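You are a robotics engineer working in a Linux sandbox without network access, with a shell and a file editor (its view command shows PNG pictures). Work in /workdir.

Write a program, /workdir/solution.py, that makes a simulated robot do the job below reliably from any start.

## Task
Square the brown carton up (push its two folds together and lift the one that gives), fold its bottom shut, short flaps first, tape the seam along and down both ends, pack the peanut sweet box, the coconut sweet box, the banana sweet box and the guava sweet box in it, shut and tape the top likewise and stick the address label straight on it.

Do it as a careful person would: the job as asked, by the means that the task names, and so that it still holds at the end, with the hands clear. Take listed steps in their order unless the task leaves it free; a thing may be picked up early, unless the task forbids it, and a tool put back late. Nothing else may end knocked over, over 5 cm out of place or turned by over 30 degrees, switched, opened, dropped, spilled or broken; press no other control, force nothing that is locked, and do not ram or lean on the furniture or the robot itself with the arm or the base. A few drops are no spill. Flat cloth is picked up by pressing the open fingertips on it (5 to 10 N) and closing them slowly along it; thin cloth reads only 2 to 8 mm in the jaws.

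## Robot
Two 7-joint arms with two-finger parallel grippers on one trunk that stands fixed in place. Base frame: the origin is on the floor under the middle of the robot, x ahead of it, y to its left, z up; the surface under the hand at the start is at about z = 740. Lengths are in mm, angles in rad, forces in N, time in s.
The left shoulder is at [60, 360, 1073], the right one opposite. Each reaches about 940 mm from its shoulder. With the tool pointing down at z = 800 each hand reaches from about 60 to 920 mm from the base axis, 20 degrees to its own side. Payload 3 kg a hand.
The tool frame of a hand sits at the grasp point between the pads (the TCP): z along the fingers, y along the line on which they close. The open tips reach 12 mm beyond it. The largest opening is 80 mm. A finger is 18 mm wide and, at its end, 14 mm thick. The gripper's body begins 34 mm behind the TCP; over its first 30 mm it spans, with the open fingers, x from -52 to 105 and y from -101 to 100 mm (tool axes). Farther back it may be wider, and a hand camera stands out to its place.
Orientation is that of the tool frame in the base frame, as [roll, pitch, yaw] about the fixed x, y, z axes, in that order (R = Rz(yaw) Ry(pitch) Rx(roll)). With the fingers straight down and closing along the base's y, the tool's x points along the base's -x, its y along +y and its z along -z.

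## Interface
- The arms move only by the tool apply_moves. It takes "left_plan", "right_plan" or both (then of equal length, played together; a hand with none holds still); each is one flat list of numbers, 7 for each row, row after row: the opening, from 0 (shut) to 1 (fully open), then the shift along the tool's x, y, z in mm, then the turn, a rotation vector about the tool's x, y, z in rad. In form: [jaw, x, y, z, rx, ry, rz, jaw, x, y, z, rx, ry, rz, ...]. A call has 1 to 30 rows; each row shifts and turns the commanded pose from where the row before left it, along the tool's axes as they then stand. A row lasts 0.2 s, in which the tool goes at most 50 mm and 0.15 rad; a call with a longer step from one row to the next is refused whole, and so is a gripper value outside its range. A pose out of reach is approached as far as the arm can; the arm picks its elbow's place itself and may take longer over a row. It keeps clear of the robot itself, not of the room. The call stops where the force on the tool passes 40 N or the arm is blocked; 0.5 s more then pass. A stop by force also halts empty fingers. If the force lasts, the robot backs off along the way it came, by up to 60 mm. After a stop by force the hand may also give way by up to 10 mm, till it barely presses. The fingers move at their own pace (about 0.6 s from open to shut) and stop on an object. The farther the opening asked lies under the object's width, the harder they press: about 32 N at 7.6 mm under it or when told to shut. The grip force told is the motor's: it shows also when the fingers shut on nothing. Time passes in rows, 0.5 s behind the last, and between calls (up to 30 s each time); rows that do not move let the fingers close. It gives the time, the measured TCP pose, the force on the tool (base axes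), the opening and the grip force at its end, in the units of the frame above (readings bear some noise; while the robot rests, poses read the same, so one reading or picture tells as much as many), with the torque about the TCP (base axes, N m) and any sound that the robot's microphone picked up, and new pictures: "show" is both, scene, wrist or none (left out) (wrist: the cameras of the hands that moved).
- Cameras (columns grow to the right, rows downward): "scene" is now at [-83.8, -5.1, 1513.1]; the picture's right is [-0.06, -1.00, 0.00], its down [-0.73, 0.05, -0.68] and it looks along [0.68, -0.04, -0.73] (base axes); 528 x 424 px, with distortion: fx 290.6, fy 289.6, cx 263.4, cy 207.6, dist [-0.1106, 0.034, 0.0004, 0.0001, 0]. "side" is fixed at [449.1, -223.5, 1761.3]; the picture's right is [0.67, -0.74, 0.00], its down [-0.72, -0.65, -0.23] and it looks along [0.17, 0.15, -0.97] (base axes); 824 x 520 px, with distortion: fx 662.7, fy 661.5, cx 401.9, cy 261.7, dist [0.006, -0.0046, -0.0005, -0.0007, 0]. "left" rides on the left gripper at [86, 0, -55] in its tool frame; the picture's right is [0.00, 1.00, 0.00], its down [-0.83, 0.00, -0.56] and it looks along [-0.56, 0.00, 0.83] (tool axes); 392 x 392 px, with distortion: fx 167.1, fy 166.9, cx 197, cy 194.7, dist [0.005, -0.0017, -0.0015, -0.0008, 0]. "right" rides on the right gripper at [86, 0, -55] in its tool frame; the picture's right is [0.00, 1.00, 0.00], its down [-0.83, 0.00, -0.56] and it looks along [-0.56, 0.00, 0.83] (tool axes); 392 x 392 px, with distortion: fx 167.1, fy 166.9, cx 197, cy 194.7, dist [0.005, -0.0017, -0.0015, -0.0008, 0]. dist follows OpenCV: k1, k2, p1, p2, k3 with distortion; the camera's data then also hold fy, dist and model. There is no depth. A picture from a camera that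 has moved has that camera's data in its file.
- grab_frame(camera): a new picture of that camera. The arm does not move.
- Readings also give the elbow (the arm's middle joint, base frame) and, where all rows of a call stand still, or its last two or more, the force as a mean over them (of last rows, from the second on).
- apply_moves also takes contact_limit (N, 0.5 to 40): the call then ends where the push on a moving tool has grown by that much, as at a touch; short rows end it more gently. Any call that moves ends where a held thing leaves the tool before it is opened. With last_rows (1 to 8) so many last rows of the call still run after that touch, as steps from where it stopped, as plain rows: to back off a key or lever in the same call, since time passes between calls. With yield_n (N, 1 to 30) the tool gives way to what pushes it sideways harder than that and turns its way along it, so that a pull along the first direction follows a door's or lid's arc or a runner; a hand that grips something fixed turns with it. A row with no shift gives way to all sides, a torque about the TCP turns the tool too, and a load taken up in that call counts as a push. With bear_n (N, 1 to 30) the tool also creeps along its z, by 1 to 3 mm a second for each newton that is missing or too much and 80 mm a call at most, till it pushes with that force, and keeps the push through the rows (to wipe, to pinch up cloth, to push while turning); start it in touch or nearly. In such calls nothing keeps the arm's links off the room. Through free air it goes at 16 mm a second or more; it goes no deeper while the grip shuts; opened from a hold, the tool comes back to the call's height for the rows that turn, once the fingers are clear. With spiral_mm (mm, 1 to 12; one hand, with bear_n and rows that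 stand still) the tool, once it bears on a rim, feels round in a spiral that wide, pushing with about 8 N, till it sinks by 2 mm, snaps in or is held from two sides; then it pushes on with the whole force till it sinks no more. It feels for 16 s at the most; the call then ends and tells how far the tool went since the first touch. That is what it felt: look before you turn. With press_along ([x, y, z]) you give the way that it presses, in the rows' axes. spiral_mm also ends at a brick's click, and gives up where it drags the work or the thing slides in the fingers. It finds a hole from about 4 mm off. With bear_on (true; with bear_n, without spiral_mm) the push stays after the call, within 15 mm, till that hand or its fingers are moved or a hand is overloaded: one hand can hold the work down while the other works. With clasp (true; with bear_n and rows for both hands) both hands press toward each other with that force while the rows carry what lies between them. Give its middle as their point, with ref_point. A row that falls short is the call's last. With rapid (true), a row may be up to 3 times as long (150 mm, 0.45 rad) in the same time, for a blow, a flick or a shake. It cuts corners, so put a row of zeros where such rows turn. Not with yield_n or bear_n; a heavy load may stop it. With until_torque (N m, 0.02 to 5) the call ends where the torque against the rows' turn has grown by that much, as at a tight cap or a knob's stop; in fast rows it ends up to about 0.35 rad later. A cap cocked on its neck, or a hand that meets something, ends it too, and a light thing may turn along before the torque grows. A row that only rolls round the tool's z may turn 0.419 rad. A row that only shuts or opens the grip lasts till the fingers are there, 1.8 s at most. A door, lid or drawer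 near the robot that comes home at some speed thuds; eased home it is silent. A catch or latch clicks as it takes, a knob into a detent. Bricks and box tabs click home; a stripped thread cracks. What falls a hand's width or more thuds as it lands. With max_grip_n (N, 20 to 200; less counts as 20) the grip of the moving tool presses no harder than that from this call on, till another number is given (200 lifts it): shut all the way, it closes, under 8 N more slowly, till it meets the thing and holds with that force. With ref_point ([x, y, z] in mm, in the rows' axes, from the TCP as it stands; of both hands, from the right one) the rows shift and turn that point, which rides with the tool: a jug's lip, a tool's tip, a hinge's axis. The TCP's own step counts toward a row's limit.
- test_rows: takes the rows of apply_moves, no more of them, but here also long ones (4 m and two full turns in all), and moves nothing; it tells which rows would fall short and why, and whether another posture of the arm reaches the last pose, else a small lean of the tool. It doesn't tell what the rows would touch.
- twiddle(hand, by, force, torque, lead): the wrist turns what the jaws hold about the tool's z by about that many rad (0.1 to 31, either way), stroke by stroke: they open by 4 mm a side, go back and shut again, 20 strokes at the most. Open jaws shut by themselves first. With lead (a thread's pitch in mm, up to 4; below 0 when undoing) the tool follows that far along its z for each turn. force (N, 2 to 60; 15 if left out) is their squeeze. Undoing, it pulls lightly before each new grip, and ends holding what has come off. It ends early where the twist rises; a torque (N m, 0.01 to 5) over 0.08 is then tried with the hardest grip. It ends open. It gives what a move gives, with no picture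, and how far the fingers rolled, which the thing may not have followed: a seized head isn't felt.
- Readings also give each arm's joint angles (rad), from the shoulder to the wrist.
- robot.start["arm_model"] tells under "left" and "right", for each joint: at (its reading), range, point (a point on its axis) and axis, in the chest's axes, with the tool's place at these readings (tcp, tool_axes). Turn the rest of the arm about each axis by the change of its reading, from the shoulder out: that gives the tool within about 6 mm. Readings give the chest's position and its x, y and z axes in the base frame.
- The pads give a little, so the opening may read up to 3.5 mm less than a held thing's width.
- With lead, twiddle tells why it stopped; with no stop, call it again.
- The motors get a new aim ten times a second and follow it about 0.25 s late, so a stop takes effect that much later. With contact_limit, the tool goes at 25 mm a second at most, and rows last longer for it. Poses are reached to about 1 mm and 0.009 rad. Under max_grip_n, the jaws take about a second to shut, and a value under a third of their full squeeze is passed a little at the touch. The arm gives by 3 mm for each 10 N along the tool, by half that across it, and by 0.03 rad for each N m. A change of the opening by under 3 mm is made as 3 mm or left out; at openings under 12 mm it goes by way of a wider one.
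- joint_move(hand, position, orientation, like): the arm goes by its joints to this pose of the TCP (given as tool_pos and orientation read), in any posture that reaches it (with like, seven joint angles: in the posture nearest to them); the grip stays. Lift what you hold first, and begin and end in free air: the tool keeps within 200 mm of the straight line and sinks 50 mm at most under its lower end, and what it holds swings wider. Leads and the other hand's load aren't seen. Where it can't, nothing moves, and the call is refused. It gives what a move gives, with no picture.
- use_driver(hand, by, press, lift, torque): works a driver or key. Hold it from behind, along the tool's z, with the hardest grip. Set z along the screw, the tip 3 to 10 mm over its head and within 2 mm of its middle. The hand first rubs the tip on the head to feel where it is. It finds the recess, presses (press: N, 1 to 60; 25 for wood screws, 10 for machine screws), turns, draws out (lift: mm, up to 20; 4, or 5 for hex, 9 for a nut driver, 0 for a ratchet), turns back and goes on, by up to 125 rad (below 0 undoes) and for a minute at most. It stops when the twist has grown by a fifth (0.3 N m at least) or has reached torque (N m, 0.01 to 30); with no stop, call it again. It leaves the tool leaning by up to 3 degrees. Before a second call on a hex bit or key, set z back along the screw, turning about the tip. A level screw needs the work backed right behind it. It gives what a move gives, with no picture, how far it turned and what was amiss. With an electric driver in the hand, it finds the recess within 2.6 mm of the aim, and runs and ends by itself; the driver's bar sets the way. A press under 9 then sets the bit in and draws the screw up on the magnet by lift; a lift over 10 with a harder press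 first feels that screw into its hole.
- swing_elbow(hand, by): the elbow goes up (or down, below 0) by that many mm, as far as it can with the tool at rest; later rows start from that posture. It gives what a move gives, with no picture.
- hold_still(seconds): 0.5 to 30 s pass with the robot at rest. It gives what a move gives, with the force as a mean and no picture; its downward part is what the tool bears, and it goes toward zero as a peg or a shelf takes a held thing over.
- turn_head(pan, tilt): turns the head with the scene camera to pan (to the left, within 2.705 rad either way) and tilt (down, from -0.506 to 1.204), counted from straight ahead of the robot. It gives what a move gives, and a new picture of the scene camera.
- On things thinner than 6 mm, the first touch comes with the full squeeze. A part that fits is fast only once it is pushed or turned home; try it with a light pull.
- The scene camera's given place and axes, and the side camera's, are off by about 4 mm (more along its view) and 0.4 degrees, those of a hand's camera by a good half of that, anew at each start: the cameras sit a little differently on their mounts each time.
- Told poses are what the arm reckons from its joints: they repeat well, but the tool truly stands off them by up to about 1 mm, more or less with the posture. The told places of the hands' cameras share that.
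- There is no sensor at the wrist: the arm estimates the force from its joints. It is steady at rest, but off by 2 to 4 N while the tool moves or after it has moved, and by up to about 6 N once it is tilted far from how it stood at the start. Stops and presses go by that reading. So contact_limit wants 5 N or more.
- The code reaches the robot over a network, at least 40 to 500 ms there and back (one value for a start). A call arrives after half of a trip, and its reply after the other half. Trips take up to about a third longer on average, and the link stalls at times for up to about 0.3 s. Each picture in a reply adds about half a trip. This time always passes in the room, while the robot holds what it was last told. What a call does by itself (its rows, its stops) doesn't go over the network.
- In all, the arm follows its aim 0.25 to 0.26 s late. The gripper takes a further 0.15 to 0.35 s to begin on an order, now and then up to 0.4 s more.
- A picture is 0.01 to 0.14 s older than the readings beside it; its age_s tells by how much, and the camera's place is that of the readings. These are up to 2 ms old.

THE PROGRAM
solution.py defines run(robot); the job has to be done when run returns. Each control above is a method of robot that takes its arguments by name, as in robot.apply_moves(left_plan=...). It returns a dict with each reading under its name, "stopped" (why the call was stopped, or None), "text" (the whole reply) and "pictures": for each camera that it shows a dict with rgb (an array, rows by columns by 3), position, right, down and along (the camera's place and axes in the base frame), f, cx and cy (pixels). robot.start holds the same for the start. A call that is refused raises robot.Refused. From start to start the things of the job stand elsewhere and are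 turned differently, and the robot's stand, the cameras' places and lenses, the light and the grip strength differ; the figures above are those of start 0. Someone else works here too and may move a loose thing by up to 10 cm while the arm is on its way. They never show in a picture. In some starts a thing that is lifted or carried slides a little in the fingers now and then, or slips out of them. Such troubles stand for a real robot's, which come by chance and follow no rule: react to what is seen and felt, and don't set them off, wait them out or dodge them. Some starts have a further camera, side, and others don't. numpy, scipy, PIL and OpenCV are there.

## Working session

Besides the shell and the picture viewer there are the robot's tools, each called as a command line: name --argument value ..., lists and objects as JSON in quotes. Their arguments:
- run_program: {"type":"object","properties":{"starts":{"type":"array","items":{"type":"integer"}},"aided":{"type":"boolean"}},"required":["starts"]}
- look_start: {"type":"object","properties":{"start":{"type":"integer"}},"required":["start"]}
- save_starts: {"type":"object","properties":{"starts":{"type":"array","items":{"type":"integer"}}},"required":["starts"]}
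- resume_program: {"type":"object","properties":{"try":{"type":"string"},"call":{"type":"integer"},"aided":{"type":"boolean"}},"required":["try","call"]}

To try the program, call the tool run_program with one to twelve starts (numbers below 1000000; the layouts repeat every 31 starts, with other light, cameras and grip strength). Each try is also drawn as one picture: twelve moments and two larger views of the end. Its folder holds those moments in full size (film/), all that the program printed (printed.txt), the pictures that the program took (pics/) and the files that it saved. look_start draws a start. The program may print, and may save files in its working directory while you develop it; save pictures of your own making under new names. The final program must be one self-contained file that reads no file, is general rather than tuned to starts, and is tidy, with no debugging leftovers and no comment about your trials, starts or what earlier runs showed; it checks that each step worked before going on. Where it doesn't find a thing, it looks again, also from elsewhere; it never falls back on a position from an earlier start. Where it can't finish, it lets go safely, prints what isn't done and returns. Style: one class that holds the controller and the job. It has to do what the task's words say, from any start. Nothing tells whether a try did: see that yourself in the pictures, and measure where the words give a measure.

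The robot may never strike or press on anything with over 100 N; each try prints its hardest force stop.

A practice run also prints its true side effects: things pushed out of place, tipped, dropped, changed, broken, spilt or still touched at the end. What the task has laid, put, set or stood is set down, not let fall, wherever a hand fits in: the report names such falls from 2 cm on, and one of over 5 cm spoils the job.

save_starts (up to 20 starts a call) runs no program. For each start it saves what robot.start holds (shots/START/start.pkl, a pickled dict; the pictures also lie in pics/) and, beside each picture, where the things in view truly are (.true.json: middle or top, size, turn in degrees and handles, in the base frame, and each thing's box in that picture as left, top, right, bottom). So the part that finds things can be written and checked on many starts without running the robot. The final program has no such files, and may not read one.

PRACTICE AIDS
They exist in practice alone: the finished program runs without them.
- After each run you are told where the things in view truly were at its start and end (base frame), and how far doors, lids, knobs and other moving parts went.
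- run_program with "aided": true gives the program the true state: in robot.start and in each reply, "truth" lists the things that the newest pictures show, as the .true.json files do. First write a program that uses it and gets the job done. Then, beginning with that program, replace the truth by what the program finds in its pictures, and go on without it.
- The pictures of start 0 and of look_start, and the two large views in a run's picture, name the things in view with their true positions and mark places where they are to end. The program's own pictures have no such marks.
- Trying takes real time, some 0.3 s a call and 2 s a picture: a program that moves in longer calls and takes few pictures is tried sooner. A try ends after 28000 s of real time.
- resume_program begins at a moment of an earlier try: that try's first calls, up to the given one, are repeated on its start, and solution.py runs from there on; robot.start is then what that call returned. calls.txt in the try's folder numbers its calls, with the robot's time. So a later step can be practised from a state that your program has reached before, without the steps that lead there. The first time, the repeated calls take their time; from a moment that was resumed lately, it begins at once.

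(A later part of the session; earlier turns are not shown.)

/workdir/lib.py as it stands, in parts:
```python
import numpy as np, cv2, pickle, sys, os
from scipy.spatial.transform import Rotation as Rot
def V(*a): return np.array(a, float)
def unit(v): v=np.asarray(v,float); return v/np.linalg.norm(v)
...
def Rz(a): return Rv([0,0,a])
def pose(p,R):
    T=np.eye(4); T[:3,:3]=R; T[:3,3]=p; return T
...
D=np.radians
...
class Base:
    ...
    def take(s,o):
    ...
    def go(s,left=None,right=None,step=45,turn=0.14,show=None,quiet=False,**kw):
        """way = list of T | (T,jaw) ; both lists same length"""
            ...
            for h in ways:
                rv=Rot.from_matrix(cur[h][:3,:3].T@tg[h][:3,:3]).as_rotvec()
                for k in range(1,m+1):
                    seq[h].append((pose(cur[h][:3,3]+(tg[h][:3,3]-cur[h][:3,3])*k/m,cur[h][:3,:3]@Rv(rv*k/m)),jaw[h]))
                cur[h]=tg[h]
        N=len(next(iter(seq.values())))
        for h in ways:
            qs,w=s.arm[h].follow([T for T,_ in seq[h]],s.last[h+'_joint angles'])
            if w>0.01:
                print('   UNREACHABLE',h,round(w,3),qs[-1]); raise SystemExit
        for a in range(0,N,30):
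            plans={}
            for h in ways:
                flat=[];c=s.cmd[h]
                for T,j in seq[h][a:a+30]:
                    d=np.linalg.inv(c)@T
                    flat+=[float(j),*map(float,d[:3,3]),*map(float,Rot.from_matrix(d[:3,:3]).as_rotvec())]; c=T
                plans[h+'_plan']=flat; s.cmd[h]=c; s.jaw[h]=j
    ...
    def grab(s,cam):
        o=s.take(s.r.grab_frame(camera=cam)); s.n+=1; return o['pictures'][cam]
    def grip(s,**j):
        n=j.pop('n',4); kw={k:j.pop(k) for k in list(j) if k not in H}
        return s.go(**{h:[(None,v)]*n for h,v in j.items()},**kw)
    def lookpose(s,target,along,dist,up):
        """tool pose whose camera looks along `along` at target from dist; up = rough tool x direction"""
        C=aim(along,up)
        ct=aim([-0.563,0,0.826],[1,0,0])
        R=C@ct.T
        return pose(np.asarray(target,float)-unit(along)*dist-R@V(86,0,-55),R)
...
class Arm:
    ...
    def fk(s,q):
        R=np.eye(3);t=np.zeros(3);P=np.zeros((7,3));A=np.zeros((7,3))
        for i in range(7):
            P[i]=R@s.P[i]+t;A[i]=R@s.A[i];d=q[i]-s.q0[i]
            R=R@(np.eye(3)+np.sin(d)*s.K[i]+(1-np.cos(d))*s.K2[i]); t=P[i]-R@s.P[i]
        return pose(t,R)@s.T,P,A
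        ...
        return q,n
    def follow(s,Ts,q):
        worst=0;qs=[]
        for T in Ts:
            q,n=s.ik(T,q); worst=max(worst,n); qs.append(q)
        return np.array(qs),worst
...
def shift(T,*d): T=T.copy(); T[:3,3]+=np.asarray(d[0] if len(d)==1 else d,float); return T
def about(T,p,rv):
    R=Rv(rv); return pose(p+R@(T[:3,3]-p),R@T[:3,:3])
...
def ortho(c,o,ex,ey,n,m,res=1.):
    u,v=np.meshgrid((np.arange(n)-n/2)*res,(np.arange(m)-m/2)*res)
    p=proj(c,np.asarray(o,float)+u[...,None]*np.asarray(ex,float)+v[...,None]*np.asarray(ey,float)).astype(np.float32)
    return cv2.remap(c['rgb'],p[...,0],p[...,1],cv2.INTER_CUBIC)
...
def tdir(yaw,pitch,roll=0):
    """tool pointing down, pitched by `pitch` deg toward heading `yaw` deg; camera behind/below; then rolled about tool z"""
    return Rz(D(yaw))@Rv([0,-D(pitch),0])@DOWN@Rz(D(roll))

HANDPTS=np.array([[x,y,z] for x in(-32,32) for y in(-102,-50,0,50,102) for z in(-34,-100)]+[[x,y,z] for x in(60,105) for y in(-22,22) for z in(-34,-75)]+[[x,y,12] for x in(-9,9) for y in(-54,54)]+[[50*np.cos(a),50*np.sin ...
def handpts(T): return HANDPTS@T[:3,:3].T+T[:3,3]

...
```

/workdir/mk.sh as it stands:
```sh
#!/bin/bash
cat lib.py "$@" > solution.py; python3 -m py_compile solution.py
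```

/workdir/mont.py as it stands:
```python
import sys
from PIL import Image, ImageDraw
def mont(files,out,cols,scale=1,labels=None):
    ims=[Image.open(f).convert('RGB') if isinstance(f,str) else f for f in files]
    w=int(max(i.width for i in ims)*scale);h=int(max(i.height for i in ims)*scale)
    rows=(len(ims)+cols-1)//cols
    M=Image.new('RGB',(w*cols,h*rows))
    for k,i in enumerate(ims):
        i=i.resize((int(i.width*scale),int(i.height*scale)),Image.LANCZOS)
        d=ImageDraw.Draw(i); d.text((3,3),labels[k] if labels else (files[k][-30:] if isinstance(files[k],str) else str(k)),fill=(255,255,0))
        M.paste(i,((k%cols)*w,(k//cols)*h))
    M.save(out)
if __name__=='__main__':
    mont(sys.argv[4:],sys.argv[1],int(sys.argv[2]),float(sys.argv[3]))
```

run_program --starts '[0]'

```text
start 0: the program ran to its end; ended at 26 s after 13 calls; force stops 0; side effects: none; picture: runs/011_start0/film.png
truly, at the start (base frame, mm): brown carton middle [637.0, -204.0, 742.0], turned -86.0 degrees; peanut sweet box middle [723.0, 244.0, 759.0], turned -174.0 degrees; brown carton inside top [592.0, -207.0, 818.0], turned -86.0 degrees; coconut sweet box middle [566.0, 120.0, 757.0], turned 22.0 degrees; banana sweet box middle [637.0, -10.0, 755.0], turned 176.0 degrees; guava sweet box middle [772.0, -51.0, 758.0], turned 178.0 degrees; address label middle [759.0, 62.0, 815.0], turned -97.0 degrees; brown carton back bottom flap middle [559.0, -360.0, 751.0], turned to 0.0 degrees (shut 90.0, open 0.0); brown carton front bottom flap middle [548.0, -210.0, 742.0], turned to 0.0 degrees (shut 90.0, open 0.0); brown carton left bottom flap middle [550.0, -180.0, 748.0], turned to 0.0 degrees (shut 90.0, open 0.0); brown carton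 back wall middle [647.0, -353.0, 751.0], turned to 178.0 degrees (shut 90.0, open 0.0); brown carton left wall middle [635.0, -174.0, 748.0], turned to 2.0 degrees (shut 90.0, open 0.0); label feeder middle [792.0, 58.0, 777.0], turned -97.0 degrees; brown carton back top flap middle [736.0, -347.0, 751.0], turned to 0.0 degrees (shut 90.0, open 0.0); brown carton front top flap middle [725.0, -197.0, 742.0], turned to 0.0 degrees (shut 90.0, open 0.0); brown carton left top flap middle [719.0, -168.0, 748.0], turned to 0.0 degrees (shut 90.0, open 0.0)
truly, at the end (base frame, mm): peanut sweet box middle [723.0, 244.0, 759.0], turned -174.0 degrees; brown carton inside top [592.0, -207.0, 818.0], turned -86.0 degrees; coconut sweet box middle [566.0, 120.0, 757.0], turned 22.0 degrees; banana sweet box middle [637.0, -10.0, 755.0], turned 176.0 degrees; guava sweet box middle [772.0, -51.0, 758.0], turned 178.0 degrees; address label middle [759.0, 62.0, 815.0], turned -97.0 degrees; brown carton left bottom flap middle [550.0, -180.0, 748.0], turned to 0.0 degrees (shut 90.0, open 0.0); brown carton front bottom flap middle [548.0, -210.0, 742.0], turned to 0.0 degrees (shut 90.0, open 0.0); brown carton left wall middle [635.0, -174.0, 748.0], turned to 2.0 degrees (shut 90.0, open 0.0); brown carton left top flap middle [719.0, -168.0, 748.0], turned to 0.0 degrees (shut 90.0, open 0.0); brown carton front top flap middle [725.0, -197.0, 742.0], turned to 0.0 degrees (shut 90.0, open 0.0); brown carton back bottom flap middle [559.0, -360.0, 751.0], turned to 0.0 degrees (shut 90.0, open 0.0); brown carton back wall middle [647.0, -353.0, 751.0], turned to 178.0 degrees (shut 90.0, open 0.0); label feeder middle [792.0, 58.0, 777.0], turned -97.0 degrees; brown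 carton back top flap middle [736.0, -347.0, 751.0], turned to 0.0 degrees (shut 90.0, open 0.0)
truly, parts that move: brown carton back bottom flap turns from 90 (shut) to 0 (open) degrees: 0 at the start, 0 to 0 on the way, 0 at the end; brown carton front bottom flap turns from 90 (shut) to 0 (open) degrees: 0 at the start, 0 to 0 on the way, 0 at the end; brown carton left bottom flap turns from 90 (shut) to 0 (open) degrees: 0 at the start, 0 to 0 on the way, 0 at the end; brown carton back wall turns from 90 (shut) to 0 (open) degrees: 178 at the start, 178 to 178 on the way, 178 at the end; brown carton left wall turns from 90 (shut) to 0 (open) degrees: 2 at the start, 2 to 2 on the way, 2 at the end; brown carton back top flap turns from 90 (shut) to 0 (open) degrees: 0 at the start, 0 to 0 on the way, 0 at the end; brown carton front top flap turns from 90 (shut) to 0 (open) degrees: 0 at the start, 0 to 0 on the way, 0 at the end; brown carton left top flap turns from 90 (shut) to 0 (open) degrees: 0 at the start, 0 to 0 on the way, 0 at the end
```

```bash
cd /workdir; d=$(ls -d runs/* | tail -1); python3 - $d <<'E'
from lib import *
from PIL import Image, ImageDraw
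from mont import mont
out=pickle.load(open(sys.argv[1]+'/hand.pkl','rb'));ims=[]
for (T,c),ax in zip(out[:3],(0,1,1)):
    im=Image.fromarray(ortho(c,T[:3,3]-100*T[:3,2],T[:3,ax],T[:3,2],560,600,.5));d=ImageDraw.Draw(im)
    for u in range(-140,141,20):
        d.line([(280+2*u,0),(280+2*u,600)],fill=(120,120,0)); d.line([(0,300+2*u),(560,300+2*u)],fill=(120,120,0)); d.text((282+2*u,12),str(u),fill=(255,0,0)); d.text((0,302+2*u),str(u-100),fill=(255,0,0))
    ims.append(im);print((np.linalg.inv(T)@np.r_[c['position'],1]))
mont(ims,'v/a.png',3)
E
```

```text
[ 30.777 259.676 -61.162   1.   ]
[-259.44    31.234  -61.607    1.   ]
[259.545 -30.164 -61.501   1.   ]
```

View /workdir/v/a.png

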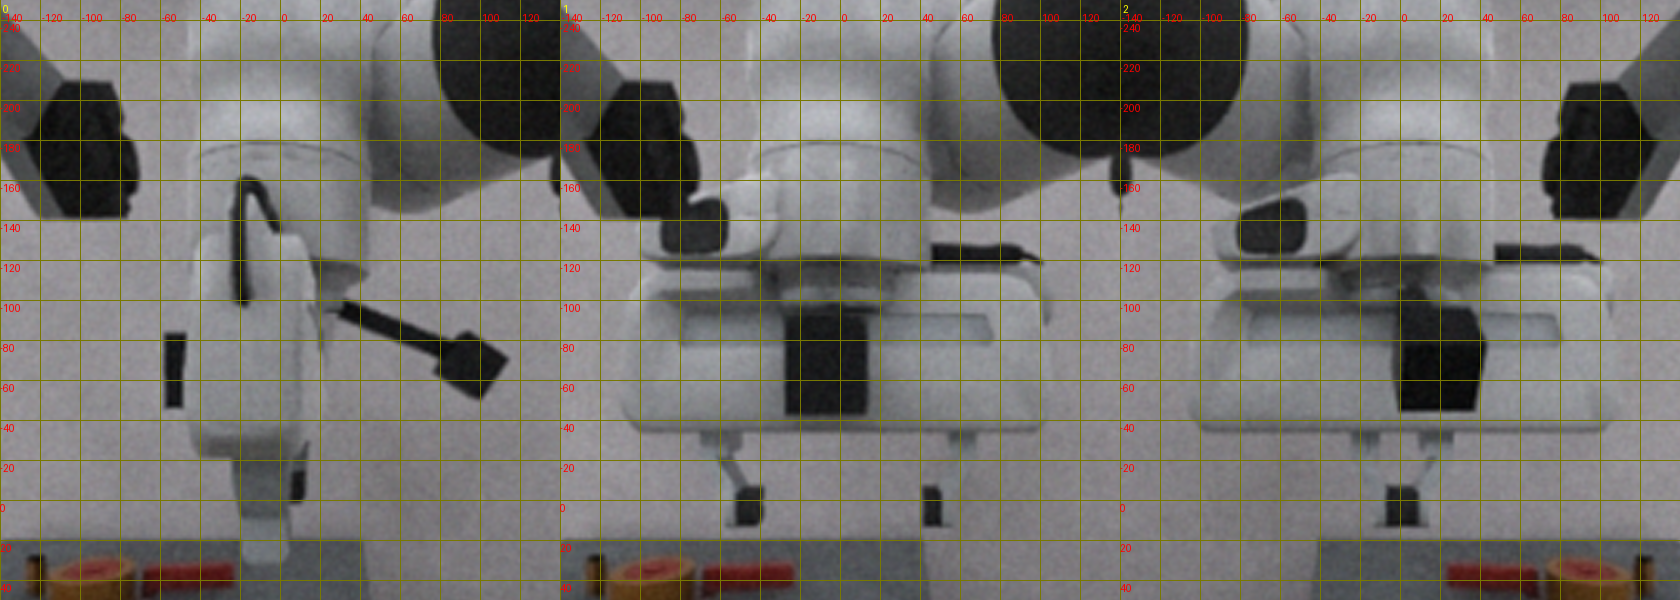

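```bash
cd /workdir
python3 - <<'E'
s=open('/workdir/lib.py').read()
a=s.index('HANDPTS=');b=s.index('def handpts')
s=s[:a]+"HANDPTS=np.array([[x,y,z] for x in(-20,20) for y in(-102,-50,0,50,102) for z in(-35,-105)]+[[x,y,z] for x in(-53,76,105) for y in(-16,16) for z in(-47,-84)]+[[x,y,12] for x in(-9,9) for y in(-54,54)]+[[47*np.cos(a),47*np.sin(a),z] for a in np.arange(0,6.2,.8) for z in(-115,-180,-250)],float)\n"+s[b:]
s+='''
def gunpose(p,down,travel):
    """gun frame with the roller centre at p"""
    x=unit(down); y=-np.asarray(travel,float); y=unit(y-x*(y@x)); R=np.c_[x,y,np.cross(x,y)]
    return pose(np.asarray(p,float)-R@V(141.4,-49.6,0),R)
def guntruth(s,cam='side'):
    s.truth={}; s.grab(cam); t=s.truth.get('red tape gun',{}); return {k:t.get(k) for k in('centre','yaw','tilt','handles')},[n for n in s.truth if 'tape' in n]
'''
open('/workdir/lib.py','w').write(s)
E
cat > exp/e8.py <<'E'

def run(robot):
    s=Base(robot)
    q=dict(quiet=True)
    G=pose([614,-566,769],Rz(D(10)))
    P=lambda *a:(G@V(*a,1))[:3]
    T=pose(P(-40,-12,0),tdir(10,0))
    s.go(right=[(shift(T,0,0,120),.6),shift(T,0,0,30)],**q)
    s.go(right=T,step=15,**q)
    s.grip(right=0)
    rel=np.linalg.inv(G)@T
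    s.go(right=shift(T,0,0,100),step=10); print(s.last['right_wrist_torque'],guntruth(s))
    G1=gunpose([650,-350,830],[.5,.5,-.5],[-1,1,0])
    G2=gunpose([650,-200,790],[0,0,-1],[-1,0,0])
    s.go(right=[G1@rel,G2@rel],left=s.lookpose([580,-200,790],[0,-1,-.5],230,[0,0,-1]),step=30,turn=.1)
    print(s.last['right_wrist_torque'],guntruth(s),G2[:3,3],(G2@V(-93,-17,0,1))[:3]); s.grab('left')
    s.go(right=shift(G2,0,0,-40)@rel,contact_limit=6,step=5); s.grab('left')
    print(s.last['right_wrist_torque'])
    for k in range(3):
        o=s.go(right=shift(s.cmd['right'],-45,0,-1*(k==0)),step=5); print(s.last['right_wrist_torque'],guntruth(s,'left'))
    s.go(right=shift(s.cmd['right'],-20,0,40),step=5);print(s.last['right_wrist_torque'],guntruth(s,'left'))
E
./mk.sh exp/e8.py; python3 dry.py 22 | grep '#' | cut -c1-200
```

```text
  #3 t=0 r p=[ 576.7 -584.8  769. ] err=[ 0. -0. -0.] rot=0.0 F=[0. 0. 0.] gap=80.0 g=0.0 q=[-0.29  0.58 -0.11  2.13  0.15  0.43 -0.69]
  #4 t=0 r p=[ 576.7 -584.8  869. ] err=[ 0. -0. -0.] rot=0.0 F=[0. 0. 0.] gap=80.0 g=0.0 q=[-0.25  0.36 -0.16  2.17  0.09  0.62 -0.65]
  #7 t=0 l p=[580.  -96.2 886.7] err=[-0. -0. -0.] rot=0.0 F=[0. 0. 0.] gap=80.0 g=0.1 q=[ 0.13  0.66  0.59  1.89  0.2   0.4  -1.17]
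  #7 t=0 r p=[ 687.6 -200.   971.4] err=[-0. -0.  0.] rot=0.0 F=[0. 0. 0.] gap=80.0 g=0.0 q=[-0.34  0.68  0.31  1.78  1.37  1.49  0.73]
  #10 t=0 r p=[ 687.6 -200.   931.4] err=[-0. -0.  0.] rot=0.0 F=[0. 0. 0.] gap=80.0 g=0.0 q=[-0.33  0.76  0.3   1.74  1.36  1.48  0.68]
  #12 t=0 r p=[ 642.6 -200.   930.4] err=[-0. -0.  0.] rot=0.0 F=[0. 0. 0.] gap=80.0 g=0.0 q=[-0.35  0.66  0.3   1.92  1.37  1.48  0.6 ]
  #14 t=0 r p=[ 597.6 -200.   930.4] err=[-0. -0.  0.] rot=0.0 F=[0. 0. 0.] gap=80.0 g=0.0 q=[-0.38  0.57  0.31  2.08  1.39  1.49  0.53]
  #16 t=0 r p=[ 552.6 -200.   930.4] err=[-0. -0.  0.] rot=0.0 F=[0. 0. 0.] gap=80.0 g=0.0 q=[-0.4   0.48  0.31  2.23  1.4   1.5   0.46]
  #18 t=0 r p=[ 532.6 -200.   970.4] err=[-0. -0.  0.] rot=0.0 F=[0. 0. 0.] gap=80.0 g=0.0 q=[-0.42  0.34  0.32  2.33  1.42  1.53  0.5 ]/workdir/solution.py:78: UserWarning: Gimbal lock detected. Setting third angle to zero since it is not possible to uniquely determine all angles.
  o=s.take(s.r.apply_moves(**plans,**kw)); s.n+=1
```

run_program --starts '[22]' --aided true

```text
start 22: the program ran to its end; ended at 31 s after 18 calls; force stops 0; side effects: parcel gun is still touched; picture: runs/012_start22/film.png
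truly, at the start (base frame, mm): brown carton middle [556.0, -105.0, 742.0], turned -90.0 degrees; peanut sweet box middle [448.0, 73.0, 759.0], turned -55.0 degrees; brown carton inside top [512.0, -105.0, 818.0], turned -90.0 degrees; coconut sweet box middle [478.0, 246.0, 757.0], turned -126.0 degrees; banana sweet box middle [556.0, 143.0, 755.0], turned -169.0 degrees; guava sweet box middle [770.0, 1.0, 758.0], turned 15.0 degrees; address label middle [713.0, 110.0, 815.0], turned -90.0 degrees; brown carton back top flap middle [644.0, -256.0, 751.0], turned to 0.0 degrees (shut 90.0, open 0.0); brown carton back wall middle [555.0, -255.0, 751.0], turned to 178.0 degrees (shut 90.0, open 0.0); label feeder middle [746.0, 110.0, 777.0], turned -90.0 degrees; brown carton back bottom flap middle [466.0, -255.0, 751.0], turned to 0.0 degrees (shut 90.0, open 0.0); brown carton front top flap middle [645.0, -106.0, 742.0], turned to 0.0 degrees (shut 90.0, open 0.0); brown carton left top flap middle [641.0, -76.0, 748.0], turned to 0.0 degrees (shut 90.0, open 0.0); brown carton left wall middle [556.0, -75.0, 748.0], turned to 2.0 degrees (shut 90.0, open 0.0); brown carton front bottom flap middle [467.0, -105.0, 742.0], turned to 0.0 degrees (shut 90.0, open 0.0); red tape gun middle [614.0, -566.0, 769.0], turned 10.0 degrees
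truly, at the end (base frame, mm): brown carton middle [539.0, -75.0, 742.0], turned -86.0 degrees; peanut sweet box middle [448.0, 73.0, 759.0], turned -55.0 degrees; brown carton inside top [494.0, -78.0, 818.0], turned -86.0 degrees; coconut sweet box middle [478.0, 246.0, 757.0], turned -126.0 degrees; banana sweet box middle [556.0, 143.0, 755.0], turned -169.0 degrees; guava sweet box middle [770.0, 1.0, 758.0], turned 15.0 degrees; address label middle [713.0, 110.0, 815.0], turned -90.0 degrees; red tape gun middle [496.0, -378.0, 938.0], turned 33.0 degrees; brown carton left top flap middle [622.0, -40.0, 748.0], turned to 0.0 degrees (shut 90.0, open 0.0); brown carton left wall middle [537.0, -45.0, 748.0], turned to 2.0 degrees (shut 90.0, open 0.0); brown carton front top flap middle [627.0, -70.0, 742.0], turned to 0.0 degrees (shut 90.0, open 0.0); brown carton left bottom flap middle [452.0, -51.0, 748.0], turned to 0.0 degrees (shut 90.0, open 0.0); brown carton front bottom flap middle [450.0, -81.0, 742.0], turned to 0.0 degrees (shut 90.0, open 0.0); brown carton back top flap middle [637.0, -220.0, 751.0], turned to 0.4 degrees (shut 90.0, open 0.0); label feeder middle [746.0, 110.0, 777.0], turned -90.0 degrees; brown carton back wall middle [548.0, -225.0, 751.0], turned to 178.0 degrees (shut 90.0, open 0.0)
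truly, parts that move: brown carton back top flap turns from 90 (shut) to 0 (open) degrees: 0 at the start, 0 to 0.4 on the way, 0.4 at the end; brown carton back wall turns from 90 (shut) to 0 (open) degrees: 178 at the start, 178 to 178 on the way, 178 at the end; brown carton back bottom flap turns from 90 (shut) to 0 (open) degrees: 0 at the start, 0 to 0 on the way, 0 at the end; brown carton front top flap turns from 90 (shut) to 0 (open) degrees: 0 at the start, 0 to 0 on the way, 0 at the end; brown carton left top flap turns from 90 (shut) to 0 (open) degrees: 0 at the start, 0 to 0 on the way, 0 at the end; brown carton left wall turns from 90 (shut) to 0 (open) degrees: 2 at the start, 2 to 2 on the way, 2 at the end; brown carton front bottom flap turns from 90 (shut) to 0 (open) degrees: 0 at the start, 0 to 0 on the way, 0 at the end; brown carton left bottom flap turns from 90 (shut) to 0 (open) degrees: 0 at the start, 0 to 0 on the way, 0 at the end
  #3 t=6 r p=[ 576.8 -584.   768.8] err=[ 0.1  0.8 -0.2] rot=0.1 F=[-1.2  0.2 -1.5] gap=21.8 g=35.7 q=[-0.3   0.58 -0.1   2.14  0.13  0.43 -0.68]
  #4 t=8 r p=[ 576.  -584.5  868.2] err=[-0.7  0.3 -0.8] rot=0.2 F=[-0.7  0.2 -5. ] gap=21.8 g=36.4 q=[-0.27  0.35 -0.14  2.17  0.08  0.62 -0.64]
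[-0.08, 0.01, 0.18] ({'centre': [612.0, -560.0, 868.0], 'yaw': 10.0, 'tilt': 0, 'handles': [[523.0, -593.0, 869.0]]}, ['red tape gun'])
   STOPPED stopped in row 26 (right hand): the arm was blocked; the commanded pose is now the measured one
  #6 t=14 l p=[584.6 -30.8 908.4] err=[0. 0. 0.] rot=0.0 F=[ 1.  -0.9 -0.2] gap=80.0 g=0.0 q=[ 0.14  0.48  0.49  2.03  0.24  0.41 -0.89]
  #6 t=14 r p=[ 572.9 -502.5  921.9] err=[0. 0. 0.] rot=0.0 F=[-1.1  0.4 -5.3] gap=21.8 g=36.1 q=[-0.84  1.02  0.2   1.67  1.29  2.22 -0.06]
[0.08, 0.6, -0.04] ({'centre': [613.0, -497.0, 905.0], 'yaw': 29.0, 'tilt': 125, 'handles': [[538.0, -523.0, 958.0]]}, ['red tape gun']) [ 699.6 -200.   931.4] [ 682.6 -200.  1024.4]
   STOPPED stopped in row 27 (right hand): the force on the tool changed by as much as was asked; the commanded pose now lies on the row's line, as far along as the tool got
  #9 t=20 r p=[ 618.9 -384.7  927.5] err=[0. 0. 0.] rot=0.0 F=[-0.2 -0.8 -0.8] gap=21.8 g=35.5 q=[-0.65  0.84  0.22  1.83  1.35  1.92  0.14]
[0.14, 0.07, 0.15]
  #11 t=23 r p=[ 574.  -385.2  927.1] err=[ 0.1 -0.5  0.6] rot=0.7 F=[ 1.3 -1.   2.5] gap=21.8 g=35.5 q=[-0.68  0.78  0.21  1.97  1.3   1.94  0.05]
[0.18, -0.31, -0.31] ({'centre': [607.0, -379.0, 900.0], 'yaw': 32.0, 'tilt': 111, 'handles': [[551.0, -400.0, 973.0]]}, ['red tape gun'])
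  #13 t=26 r p=[ 528.9 -385.5  927.8] err=[ 0.  -0.8  1.3] rot=0.8 F=[ 0.2 -2.8  4.3] gap=21.8 g=36.3 q=[-0.71  0.7   0.18  2.1   1.25  1.95 -0.02]
[-0.23, -0.32, -0.51] ({'centre': [562.0, -380.0, 900.0], 'yaw': 31.0, 'tilt': 110, 'handles': [[505.0, -400.0, 974.0]]}, ['red tape gun'])
  #15 t=28 r p=[ 483.6 -385.5  927.9] err=[-0.3 -0.8  1.4] rot=0.7 F=[ 1.1 -2.5  4.8] gap=21.8 g=36.2 q=[-0.74  0.64  0.16  2.22  1.19  1.96 -0.09]
[-0.24, -0.37, -0.33] ({'centre': [517.0, -380.0, 900.0], 'yaw': 31.0, 'tilt': 110, 'handles': [[460.0, -400.0, 974.0]]}, ['red tape gun'])
  #17 t=30 r p=[ 464.1 -384.6  966.2] err=[ 0.2  0.1 -0.3] rot=0.8 F=[-0.1 -1.  -5.7] gap=21.8 g=36.0 q=[-0.76  0.51  0.15  2.32  1.19  2.   -0.04]
[0.09, 0.35, -0.14] ({'centre': [496.0, -378.0, 938.0], 'yaw': 33.0, 'tilt': 110, 'handles': [[442.0, -399.0, 1013.0]]}, ['red tape gun'])
```

```bash
cd /workdir; d=$(ls -d runs/* | tail -1); echo $d; python3 mont.py v/a.png 3 1.3 $(ls $d/pics/*_left.png | grep -v 000_|sort)
```

```text
runs/012_start22
```

View /workdir/v/a.png

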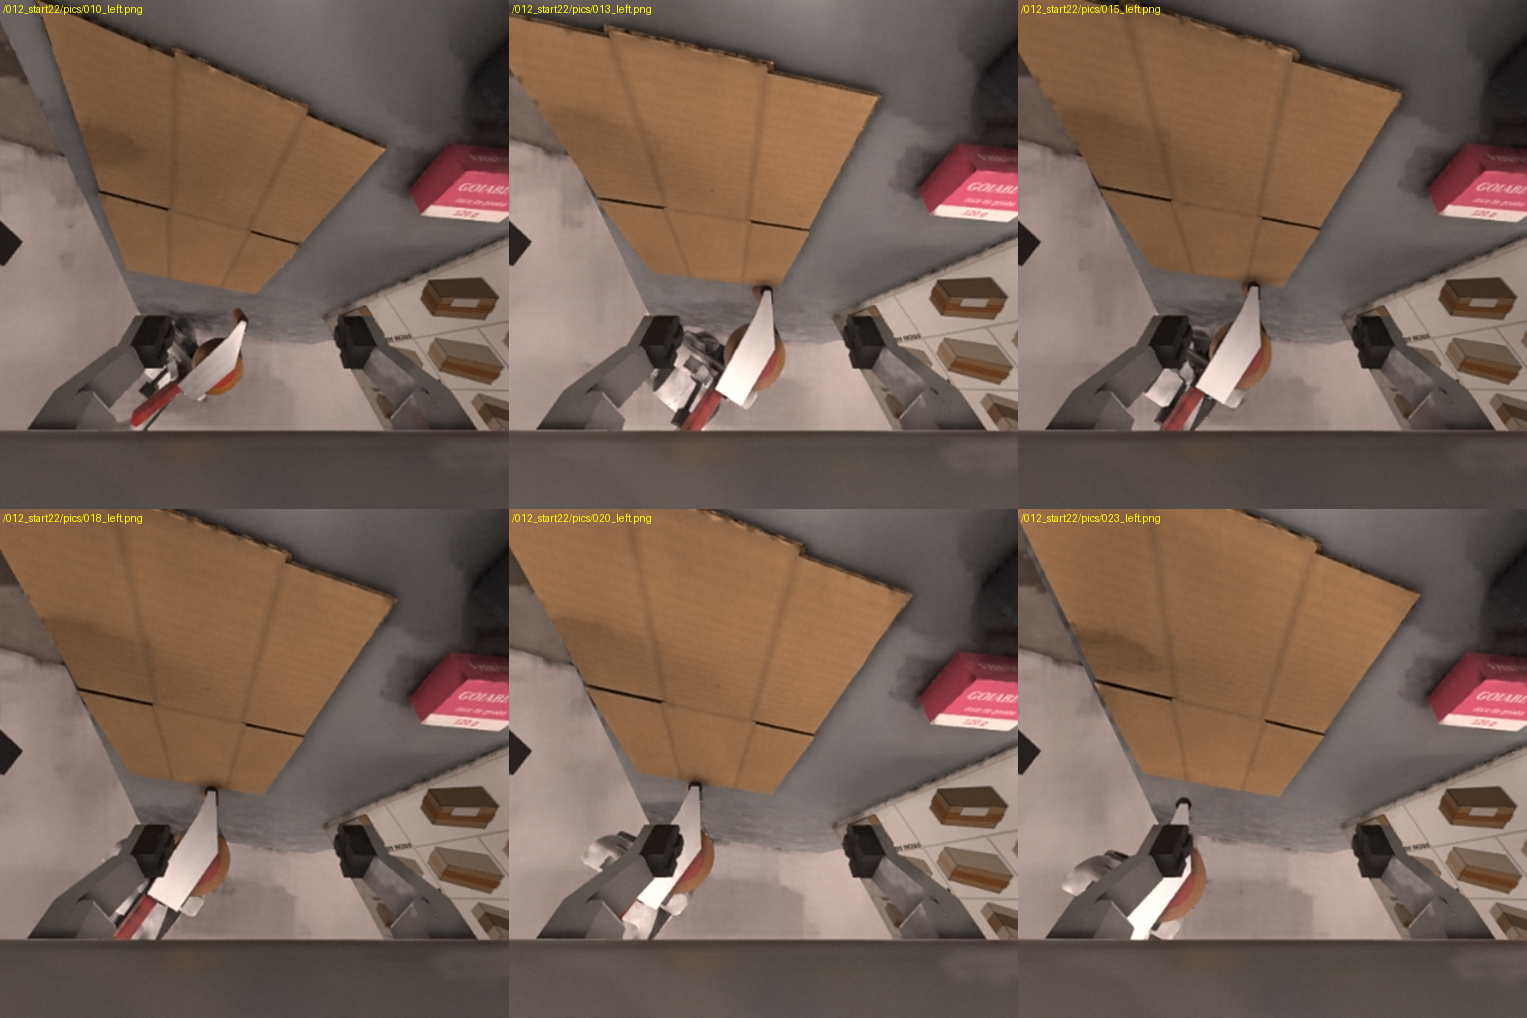

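```bash
cd /workdir; d=$(ls -d runs/* | tail -1); ls $d/film $d/pics/*side.png; python3 mont.py v/a.png 2 1 $(ls $d/film/*| sed -n '5p;6p')
```

```text
runs/012_start22/pics/000_side.png
runs/012_start22/pics/006_side.png
runs/012_start22/pics/009_side.png

runs/012_start22/film:
00_0s.png
01_6s.png
02_6s.png
03_14s.png
04_14s.png
05_20s.png
06_20s.png
07_26s.png
08_26s.png
09_31s.png
10_31s.png
11_31s.png
```

View /workdir/v/a.png

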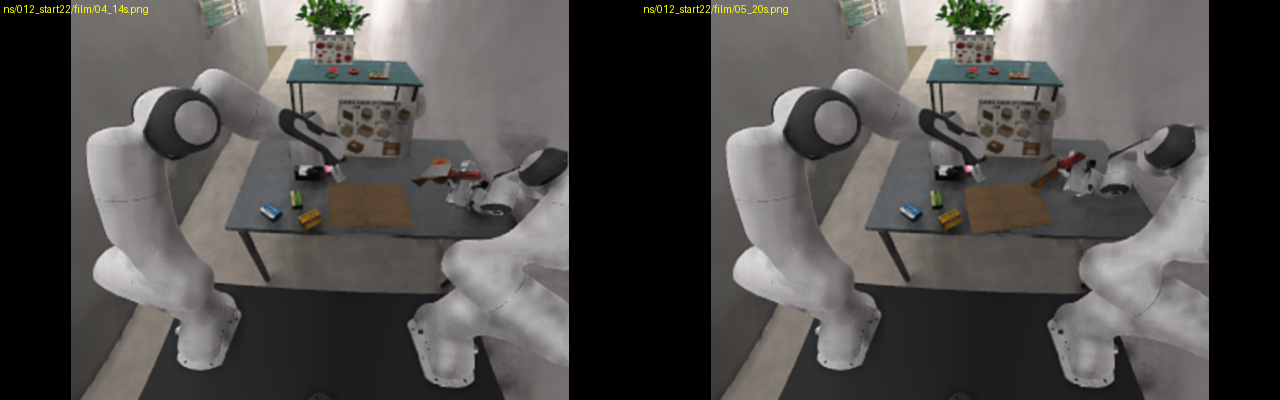

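```bash
cd /workdir; python3 - <<'E'
s=open('/workdir/lib.py').read()
s=s.replace("""            if w>0.01:
""","""            low=min(s.arm[h].lowest(q) for q in qs)
            if low<750: print('   ARM LOW',h,low); raise SystemExit
            if w>0.01:
""")
s=s.replace("""    def follow(s,Ts,q):""","""    def balls(s,q):
        F,P,A=s.fk(q); z=F[:3,2]; w=P[5]; t=F[:3,3]
        return np.array([[*P[3],75],[*(P[3]+w)/2,70],[*w,60],[*(w+60*A[5]),50],[*(w-60*A[5]),50],[*(t-207*z),52],[*(t-250*z),50],[*(t-150*z),47]])
    def lowest(s,q):
        b=s.balls(q); return (b[:,2]-b[:,3]).min()
    def follow(s,Ts,q):""")
s=s.replace("import numpy as np, cv2, pickle, sys, os","import numpy as np, cv2, pickle, sys, os, warnings\nwarnings.simplefilter('ignore')")
open('/workdir/lib.py','w').write(s)
s=open('/workdir/exp/e8.py').read()
s=s.replace("G1=gunpose([650,-350,830],[.5,.5,-.5],[-1,1,0])","G1=gunpose([640,-480,950],[0,-1,0],[-1,0,0])")
s=s.replace("s.grip(right=0)","s.grip(right=0,**q)")
open('/workdir/exp/e8.py','w').write(s)
E
./mk.sh exp/e8.py; python3 dry.py 22 | grep '#\|ARM\|UNR' | cut -c1-200
```

```text
  #4 t=0 r p=[ 576.7 -584.8  869. ] err=[ 0. -0. -0.] rot=0.0 F=[0. 0. 0.] gap=80.0 g=0.0 q=[-0.25  0.36 -0.16  2.17  0.09  0.62 -0.65]
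  #7 t=0 l p=[580.  -96.2 886.7] err=[ 0. -0. -0.] rot=0.0 F=[0. 0. 0.] gap=80.0 g=0.1 q=[ 0.14  0.65  0.59  1.89  0.2   0.4  -1.17]
  #7 t=0 r p=[ 687.6 -200.   971.4] err=[ 0. -0. -0.] rot=0.0 F=[0. 0. 0.] gap=80.0 g=0.0 q=[-0.18  0.66  0.12  1.77  1.46  1.57  0.72]
  #10 t=0 r p=[ 687.6 -200.   931.4] err=[ 0. -0. -0.] rot=0.0 F=[0. 0. 0.] gap=80.0 g=0.0 q=[-0.17  0.74  0.11  1.74  1.45  1.57  0.67]
  #12 t=0 r p=[ 642.6 -200.   930.4] err=[ 0. -0. -0.] rot=0.0 F=[0. 0. 0.] gap=80.0 g=0.0 q=[-0.19  0.64  0.11  1.92  1.45  1.57  0.59]
  #14 t=0 r p=[ 597.6 -200.   930.4] err=[ 0. -0. -0.] rot=0.0 F=[0. 0. 0.] gap=80.0 g=0.0 q=[-0.2   0.55  0.11  2.08  1.45  1.57  0.52]
  #16 t=0 r p=[ 552.6 -200.   930.4] err=[ 0. -0. -0.] rot=0.0 F=[0. 0. 0.] gap=80.0 g=0.0 q=[-0.21  0.46  0.11  2.23  1.45  1.58  0.45]
  #18 t=0 r p=[ 532.6 -200.   970.4] err=[ 0. -0. -0.] rot=0.0 F=[0. 0. 0.] gap=80.0 g=0.0 q=[-0.22  0.32  0.11  2.32  1.46  1.59  0.5 ]
```

run_program --starts '[22]' --aided true

```text
start 22: the program ran to its end; ended at 29 s after 19 calls; force stops 0; side effects: parcel gun is still touched; picture: runs/013_start22/film.png
truly, at the start (base frame, mm): brown carton middle [556.0, -105.0, 742.0], turned -90.0 degrees; peanut sweet box middle [448.0, 73.0, 759.0], turned -55.0 degrees; brown carton inside top [512.0, -105.0, 818.0], turned -90.0 degrees; coconut sweet box middle [478.0, 246.0, 757.0], turned -126.0 degrees; banana sweet box middle [556.0, 143.0, 755.0], turned -169.0 degrees; guava sweet box middle [770.0, 1.0, 758.0], turned 15.0 degrees; address label middle [713.0, 110.0, 815.0], turned -90.0 degrees; brown carton back top flap middle [644.0, -256.0, 751.0], turned to 0.0 degrees (shut 90.0, open 0.0); brown carton back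 wall middle [555.0, -255.0, 751.0], turned to 178.0 degrees (shut 90.0, open 0.0); label feeder middle [746.0, 110.0, 777.0], turned -90.0 degrees; brown carton back bottom flap middle [466.0, -255.0, 751.0], turned to 0.0 degrees (shut 90.0, open 0.0); brown carton front top flap middle [645.0, -106.0, 742.0], turned to 0.0 degrees (shut 90.0, open 0.0); brown carton left top flap middle [641.0, -76.0, 748.0], turned to 0.0 degrees (shut 90.0, open 0.0); brown carton left wall middle [556.0, -75.0, 748.0], turned to 2.0 degrees (shut 90.0, open 0.0); brown carton front bottom flap middle [467.0, -105.0, 742.0], turned to 0.0 degrees (shut 90.0, open 0.0); red tape gun middle [614.0, -566.0, 769.0], turned 10.0 degrees
truly, at the end (base frame, mm): peanut sweet box middle [448.0, 73.0, 759.0], turned -55.0 degrees; brown carton inside top [512.0, -105.0, 818.0], turned -90.0 degrees; coconut sweet box middle [478.0, 246.0, 757.0], turned -126.0 degrees; banana sweet box middle [556.0, 143.0, 755.0], turned -169.0 degrees; guava sweet box middle [770.0, 1.0, 758.0], turned 15.0 degrees; address label middle [713.0, 110.0, 815.0], turned -90.0 degrees; red tape gun middle [550.0, -200.0, 944.0], turned 84.0 degrees; brown carton left wall middle [556.0, -75.0, 748.0], turned to 2.0 degrees (shut 90.0, open 0.0); brown carton left top flap middle [641.0, -76.0, 748.0], turned to 0.0 degrees (shut 90.0, open 0.0); brown carton front top flap middle [645.0, -106.0, 742.0], turned to 0.0 degrees (shut 90.0, open 0.0); brown carton left bottom flap middle [471.0, -75.0, 748.0], turned to 0.0 degrees (shut 90.0, open 0.0); brown carton front bottom flap middle [467.0, -105.0, 742.0], turned to 0.0 degrees (shut 90.0, open 0.0); brown carton back wall middle [555.0, -255.0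, 751.0], turned to 178.0 degrees (shut 90.0, open 0.0); brown carton back top flap middle [644.0, -256.0, 751.0], turned to 0.5 degrees (shut 90.0, open 0.0); brown carton back bottom flap middle [466.0, -255.0, 751.0], turned to 0.0 degrees (shut 90.0, open 0.0); label feeder middle [746.0, 110.0, 777.0], turned -90.0 degrees
truly, parts that move: brown carton back top flap turns from 90 (shut) to 0 (open) degrees: 0 at the start, 0 to 0.5 on the way, 0.5 at the end; brown carton back wall turns from 90 (shut) to 0 (open) degrees: 178 at the start, 178 to 178 on the way, 178 at the end; brown carton back bottom flap turns from 90 (shut) to 0 (open) degrees: 0 at the start, 0 to 0 on the way, 0 at the end; brown carton front top flap turns from 90 (shut) to 0 (open) degrees: 0 at the start, 0 to 0 on the way, 0 at the end; brown carton left top flap turns from 90 (shut) to 0 (open) degrees: 0 at the start, 0 to 0 on the way, 0 at the end; brown carton left wall turns from 90 (shut) to 0 (open) degrees: 2 at the start, 2 to 2 on the way, 2 at the end; brown carton front bottom flap turns from 90 (shut) to 0 (open) degrees: 0 at the start, 0 to 0 on the way, 0 at the end; brown carton left bottom flap turns from 90 (shut) to 0 (open) degrees: 0 at the start, 0 to 0 on the way, 0 at the end
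  #4 t=8 r p=[ 575.7 -585.3  868.5] err=[-1.  -0.5 -0.5] rot=0.2 F=[-0.4  0.3 -5.2] gap=21.8 g=36.1 q=[-0.27  0.35 -0.14  2.17  0.09  0.62 -0.64]
[-0.06, 0.02, 0.1] ({'centre': [612.0, -561.0, 868.0], 'yaw': 10.0, 'tilt': 0, 'handles': [[523.0, -594.0, 869.0]]}, ['red tape gun'])
  #7 t=16 l p=[580.4 -96.1 887.1] err=[0.4 0.1 0.4] rot=0.2 F=[ 2.7 -2.2 -0.5] gap=80.0 g=0.0 q=[ 0.13  0.66  0.6   1.89  0.19  0.4  -1.16]
  #7 t=16 r p=[ 687.7 -200.   970.5] err=[ 0.1  0.  -0.9] rot=0.0 F=[-0.6 -0.2 -5.4] gap=21.8 g=35.5 q=[-0.23  0.66  0.17  1.77  1.44  1.55  0.72]
[-0.01, 0.25, -0.11] ({'centre': [705.0, -200.0, 931.0], 'yaw': 87.0, 'tilt': 90, 'handles': [[688.0, -201.0, 1024.0]]}, ['red tape gun']) [ 699.6 -200.   931.4] [ 682.6 -200.  1024.4]
   STOPPED stopped in row 7 (right hand): the force on the tool changed by as much as was asked; the commanded pose now lies on the row's line, as far along as the tool got
  #10 t=19 r p=[ 687.5 -199.6  945.3] err=[0. 0. 0.] rot=0.0 F=[-0.8 -0.4 -5.3] gap=21.8 g=35.6 q=[-0.2   0.71  0.14  1.76  1.44  1.56  0.69]
[0.15, 0.21, -0.08]
  #12 t=21 r p=[ 642.  -199.7  945.6] err=[-0.5 -0.1  1.3] rot=0.1 F=[-0.4  0.   1.6] gap=21.8 g=36.2 q=[-0.21  0.61  0.14  1.93  1.44  1.56  0.61]
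[0.03, 0.21, -0.04] ({'centre': [660.0, -200.0, 906.0], 'yaw': 175.0, 'tilt': 90, 'handles': [[643.0, -200.0, 1000.0]]}, ['red tape gun'])
  #14 t=24 r p=[ 597.4 -199.3  945.8] err=[-0.1  0.3  1.5] rot=0.3 F=[0.5 0.3 2.1] gap=21.8 g=35.7 q=[-0.23  0.51  0.14  2.09  1.45  1.56  0.55]
[0.12, 0.43, -0.06] ({'centre': [615.0, -199.0, 906.0], 'yaw': 171.0, 'tilt': 90, 'handles': [[598.0, -199.0, 1000.0]]}, ['red tape gun'])
  #16 t=26 r p=[ 553.  -199.7  945.8] err=[ 0.5 -0.1  1.5] rot=0.1 F=[ 1.1 -0.6  3.3] gap=21.8 g=35.8 q=[-0.24  0.43  0.14  2.24  1.45  1.57  0.48]
[0.01, 0.21, -0.08] ({'centre': [570.0, -200.0, 906.0], 'yaw': 177.0, 'tilt': 90, 'handles': [[553.0, -200.0, 1000.0]]}, ['red tape gun'])
  #18 t=29 r p=[ 532.4 -199.9  984.1] err=[-0.1 -0.3 -0.2] rot=0.1 F=[-1.5 -1.6 -5.5] gap=21.8 g=36.1 q=[-0.25  0.29  0.15  2.34  1.46  1.59  0.52]
[-0.04, 0.11, -0.23] ({'centre': [550.0, -200.0, 944.0], 'yaw': 86.0, 'tilt': 90, 'handles': [[532.0, -200.0, 1038.0]]}, ['red tape gun'])
```

```bash
cd /workdir; d=$(ls -d runs/* | tail -1); echo $d; python3 mont.py v/a.png 3 1.3 $(ls $d/pics/*_left.png | grep -v 000_|sort)
```

```text
runs/013_start22
```

View /workdir/v/a.png

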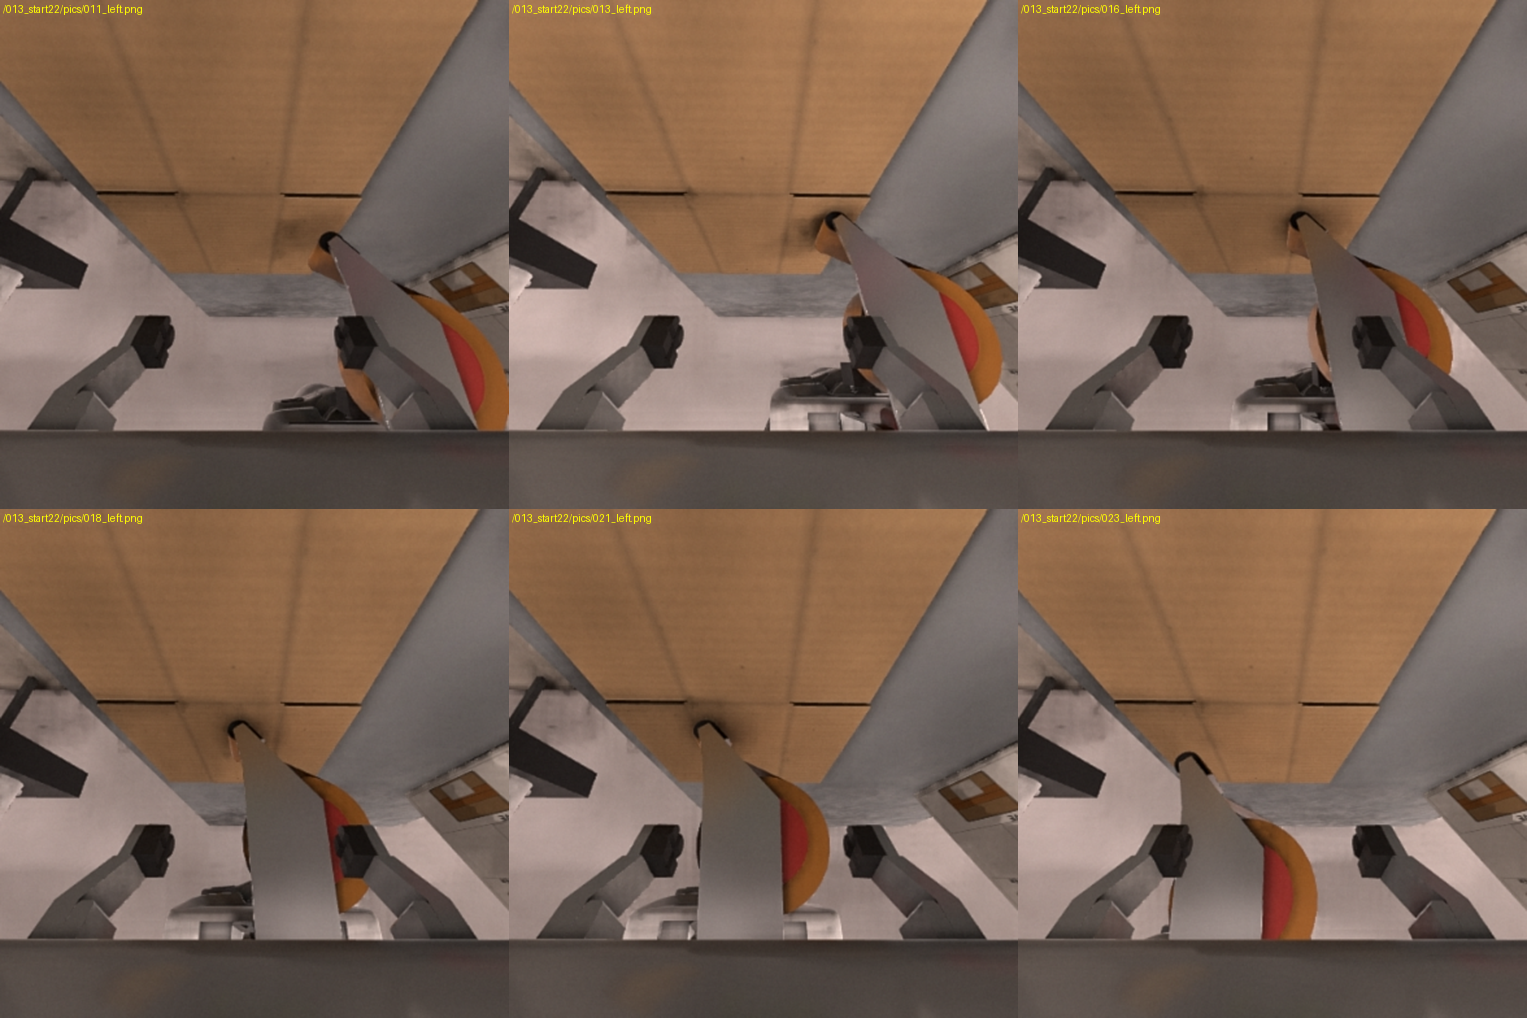

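```bash
cd /workdir
cat > exp/e9.py <<'E'

def run(robot):
    s=Base(robot)
    q=dict(quiet=True)
    rel=pose([-40,-12,0],tdir(0,0))
    def g(x,y,z,phi=0): return about(gunpose([x,y,z],[0,0,-1],[-1,0,0]),V(x,y,z),[0,D(phi),0])@rel
    def rep(tag): print(tag,s.F('right'),np.round(s.last['right_tool_pos']),[k for k in s.last if 'sound' in k or 'hear' in k]); s.grab('left')
    s.go(right=[g(500,-200,780),g(500,-200,758)],step=10,**q)
    s.go(right=g(620,-200,758),step=10,**q); rep('reverse')
    s.go(right=[g(620,-200,780),g(620,-200,757)],step=10,**q); s.take(robot.hold_still(seconds=2))
    s.go(right=g(500,-200,757),step=5,**q); rep('hard')
    for phi in(-33,33):
        s.go(right=[g(500,-200,790),g(560,-200,790,phi),g(620,-200,790,phi)],step=20,**q); s.go(right=g(620,-200,760,phi),step=5,**q)
        s.go(right=g(500,-200,760,phi),step=7,**q); rep(phi)
    s.go(right=g(500,-300,850),step=20,**q); rep('up')
E
./mk.sh exp/e9.py
```

```text
(no output)
```

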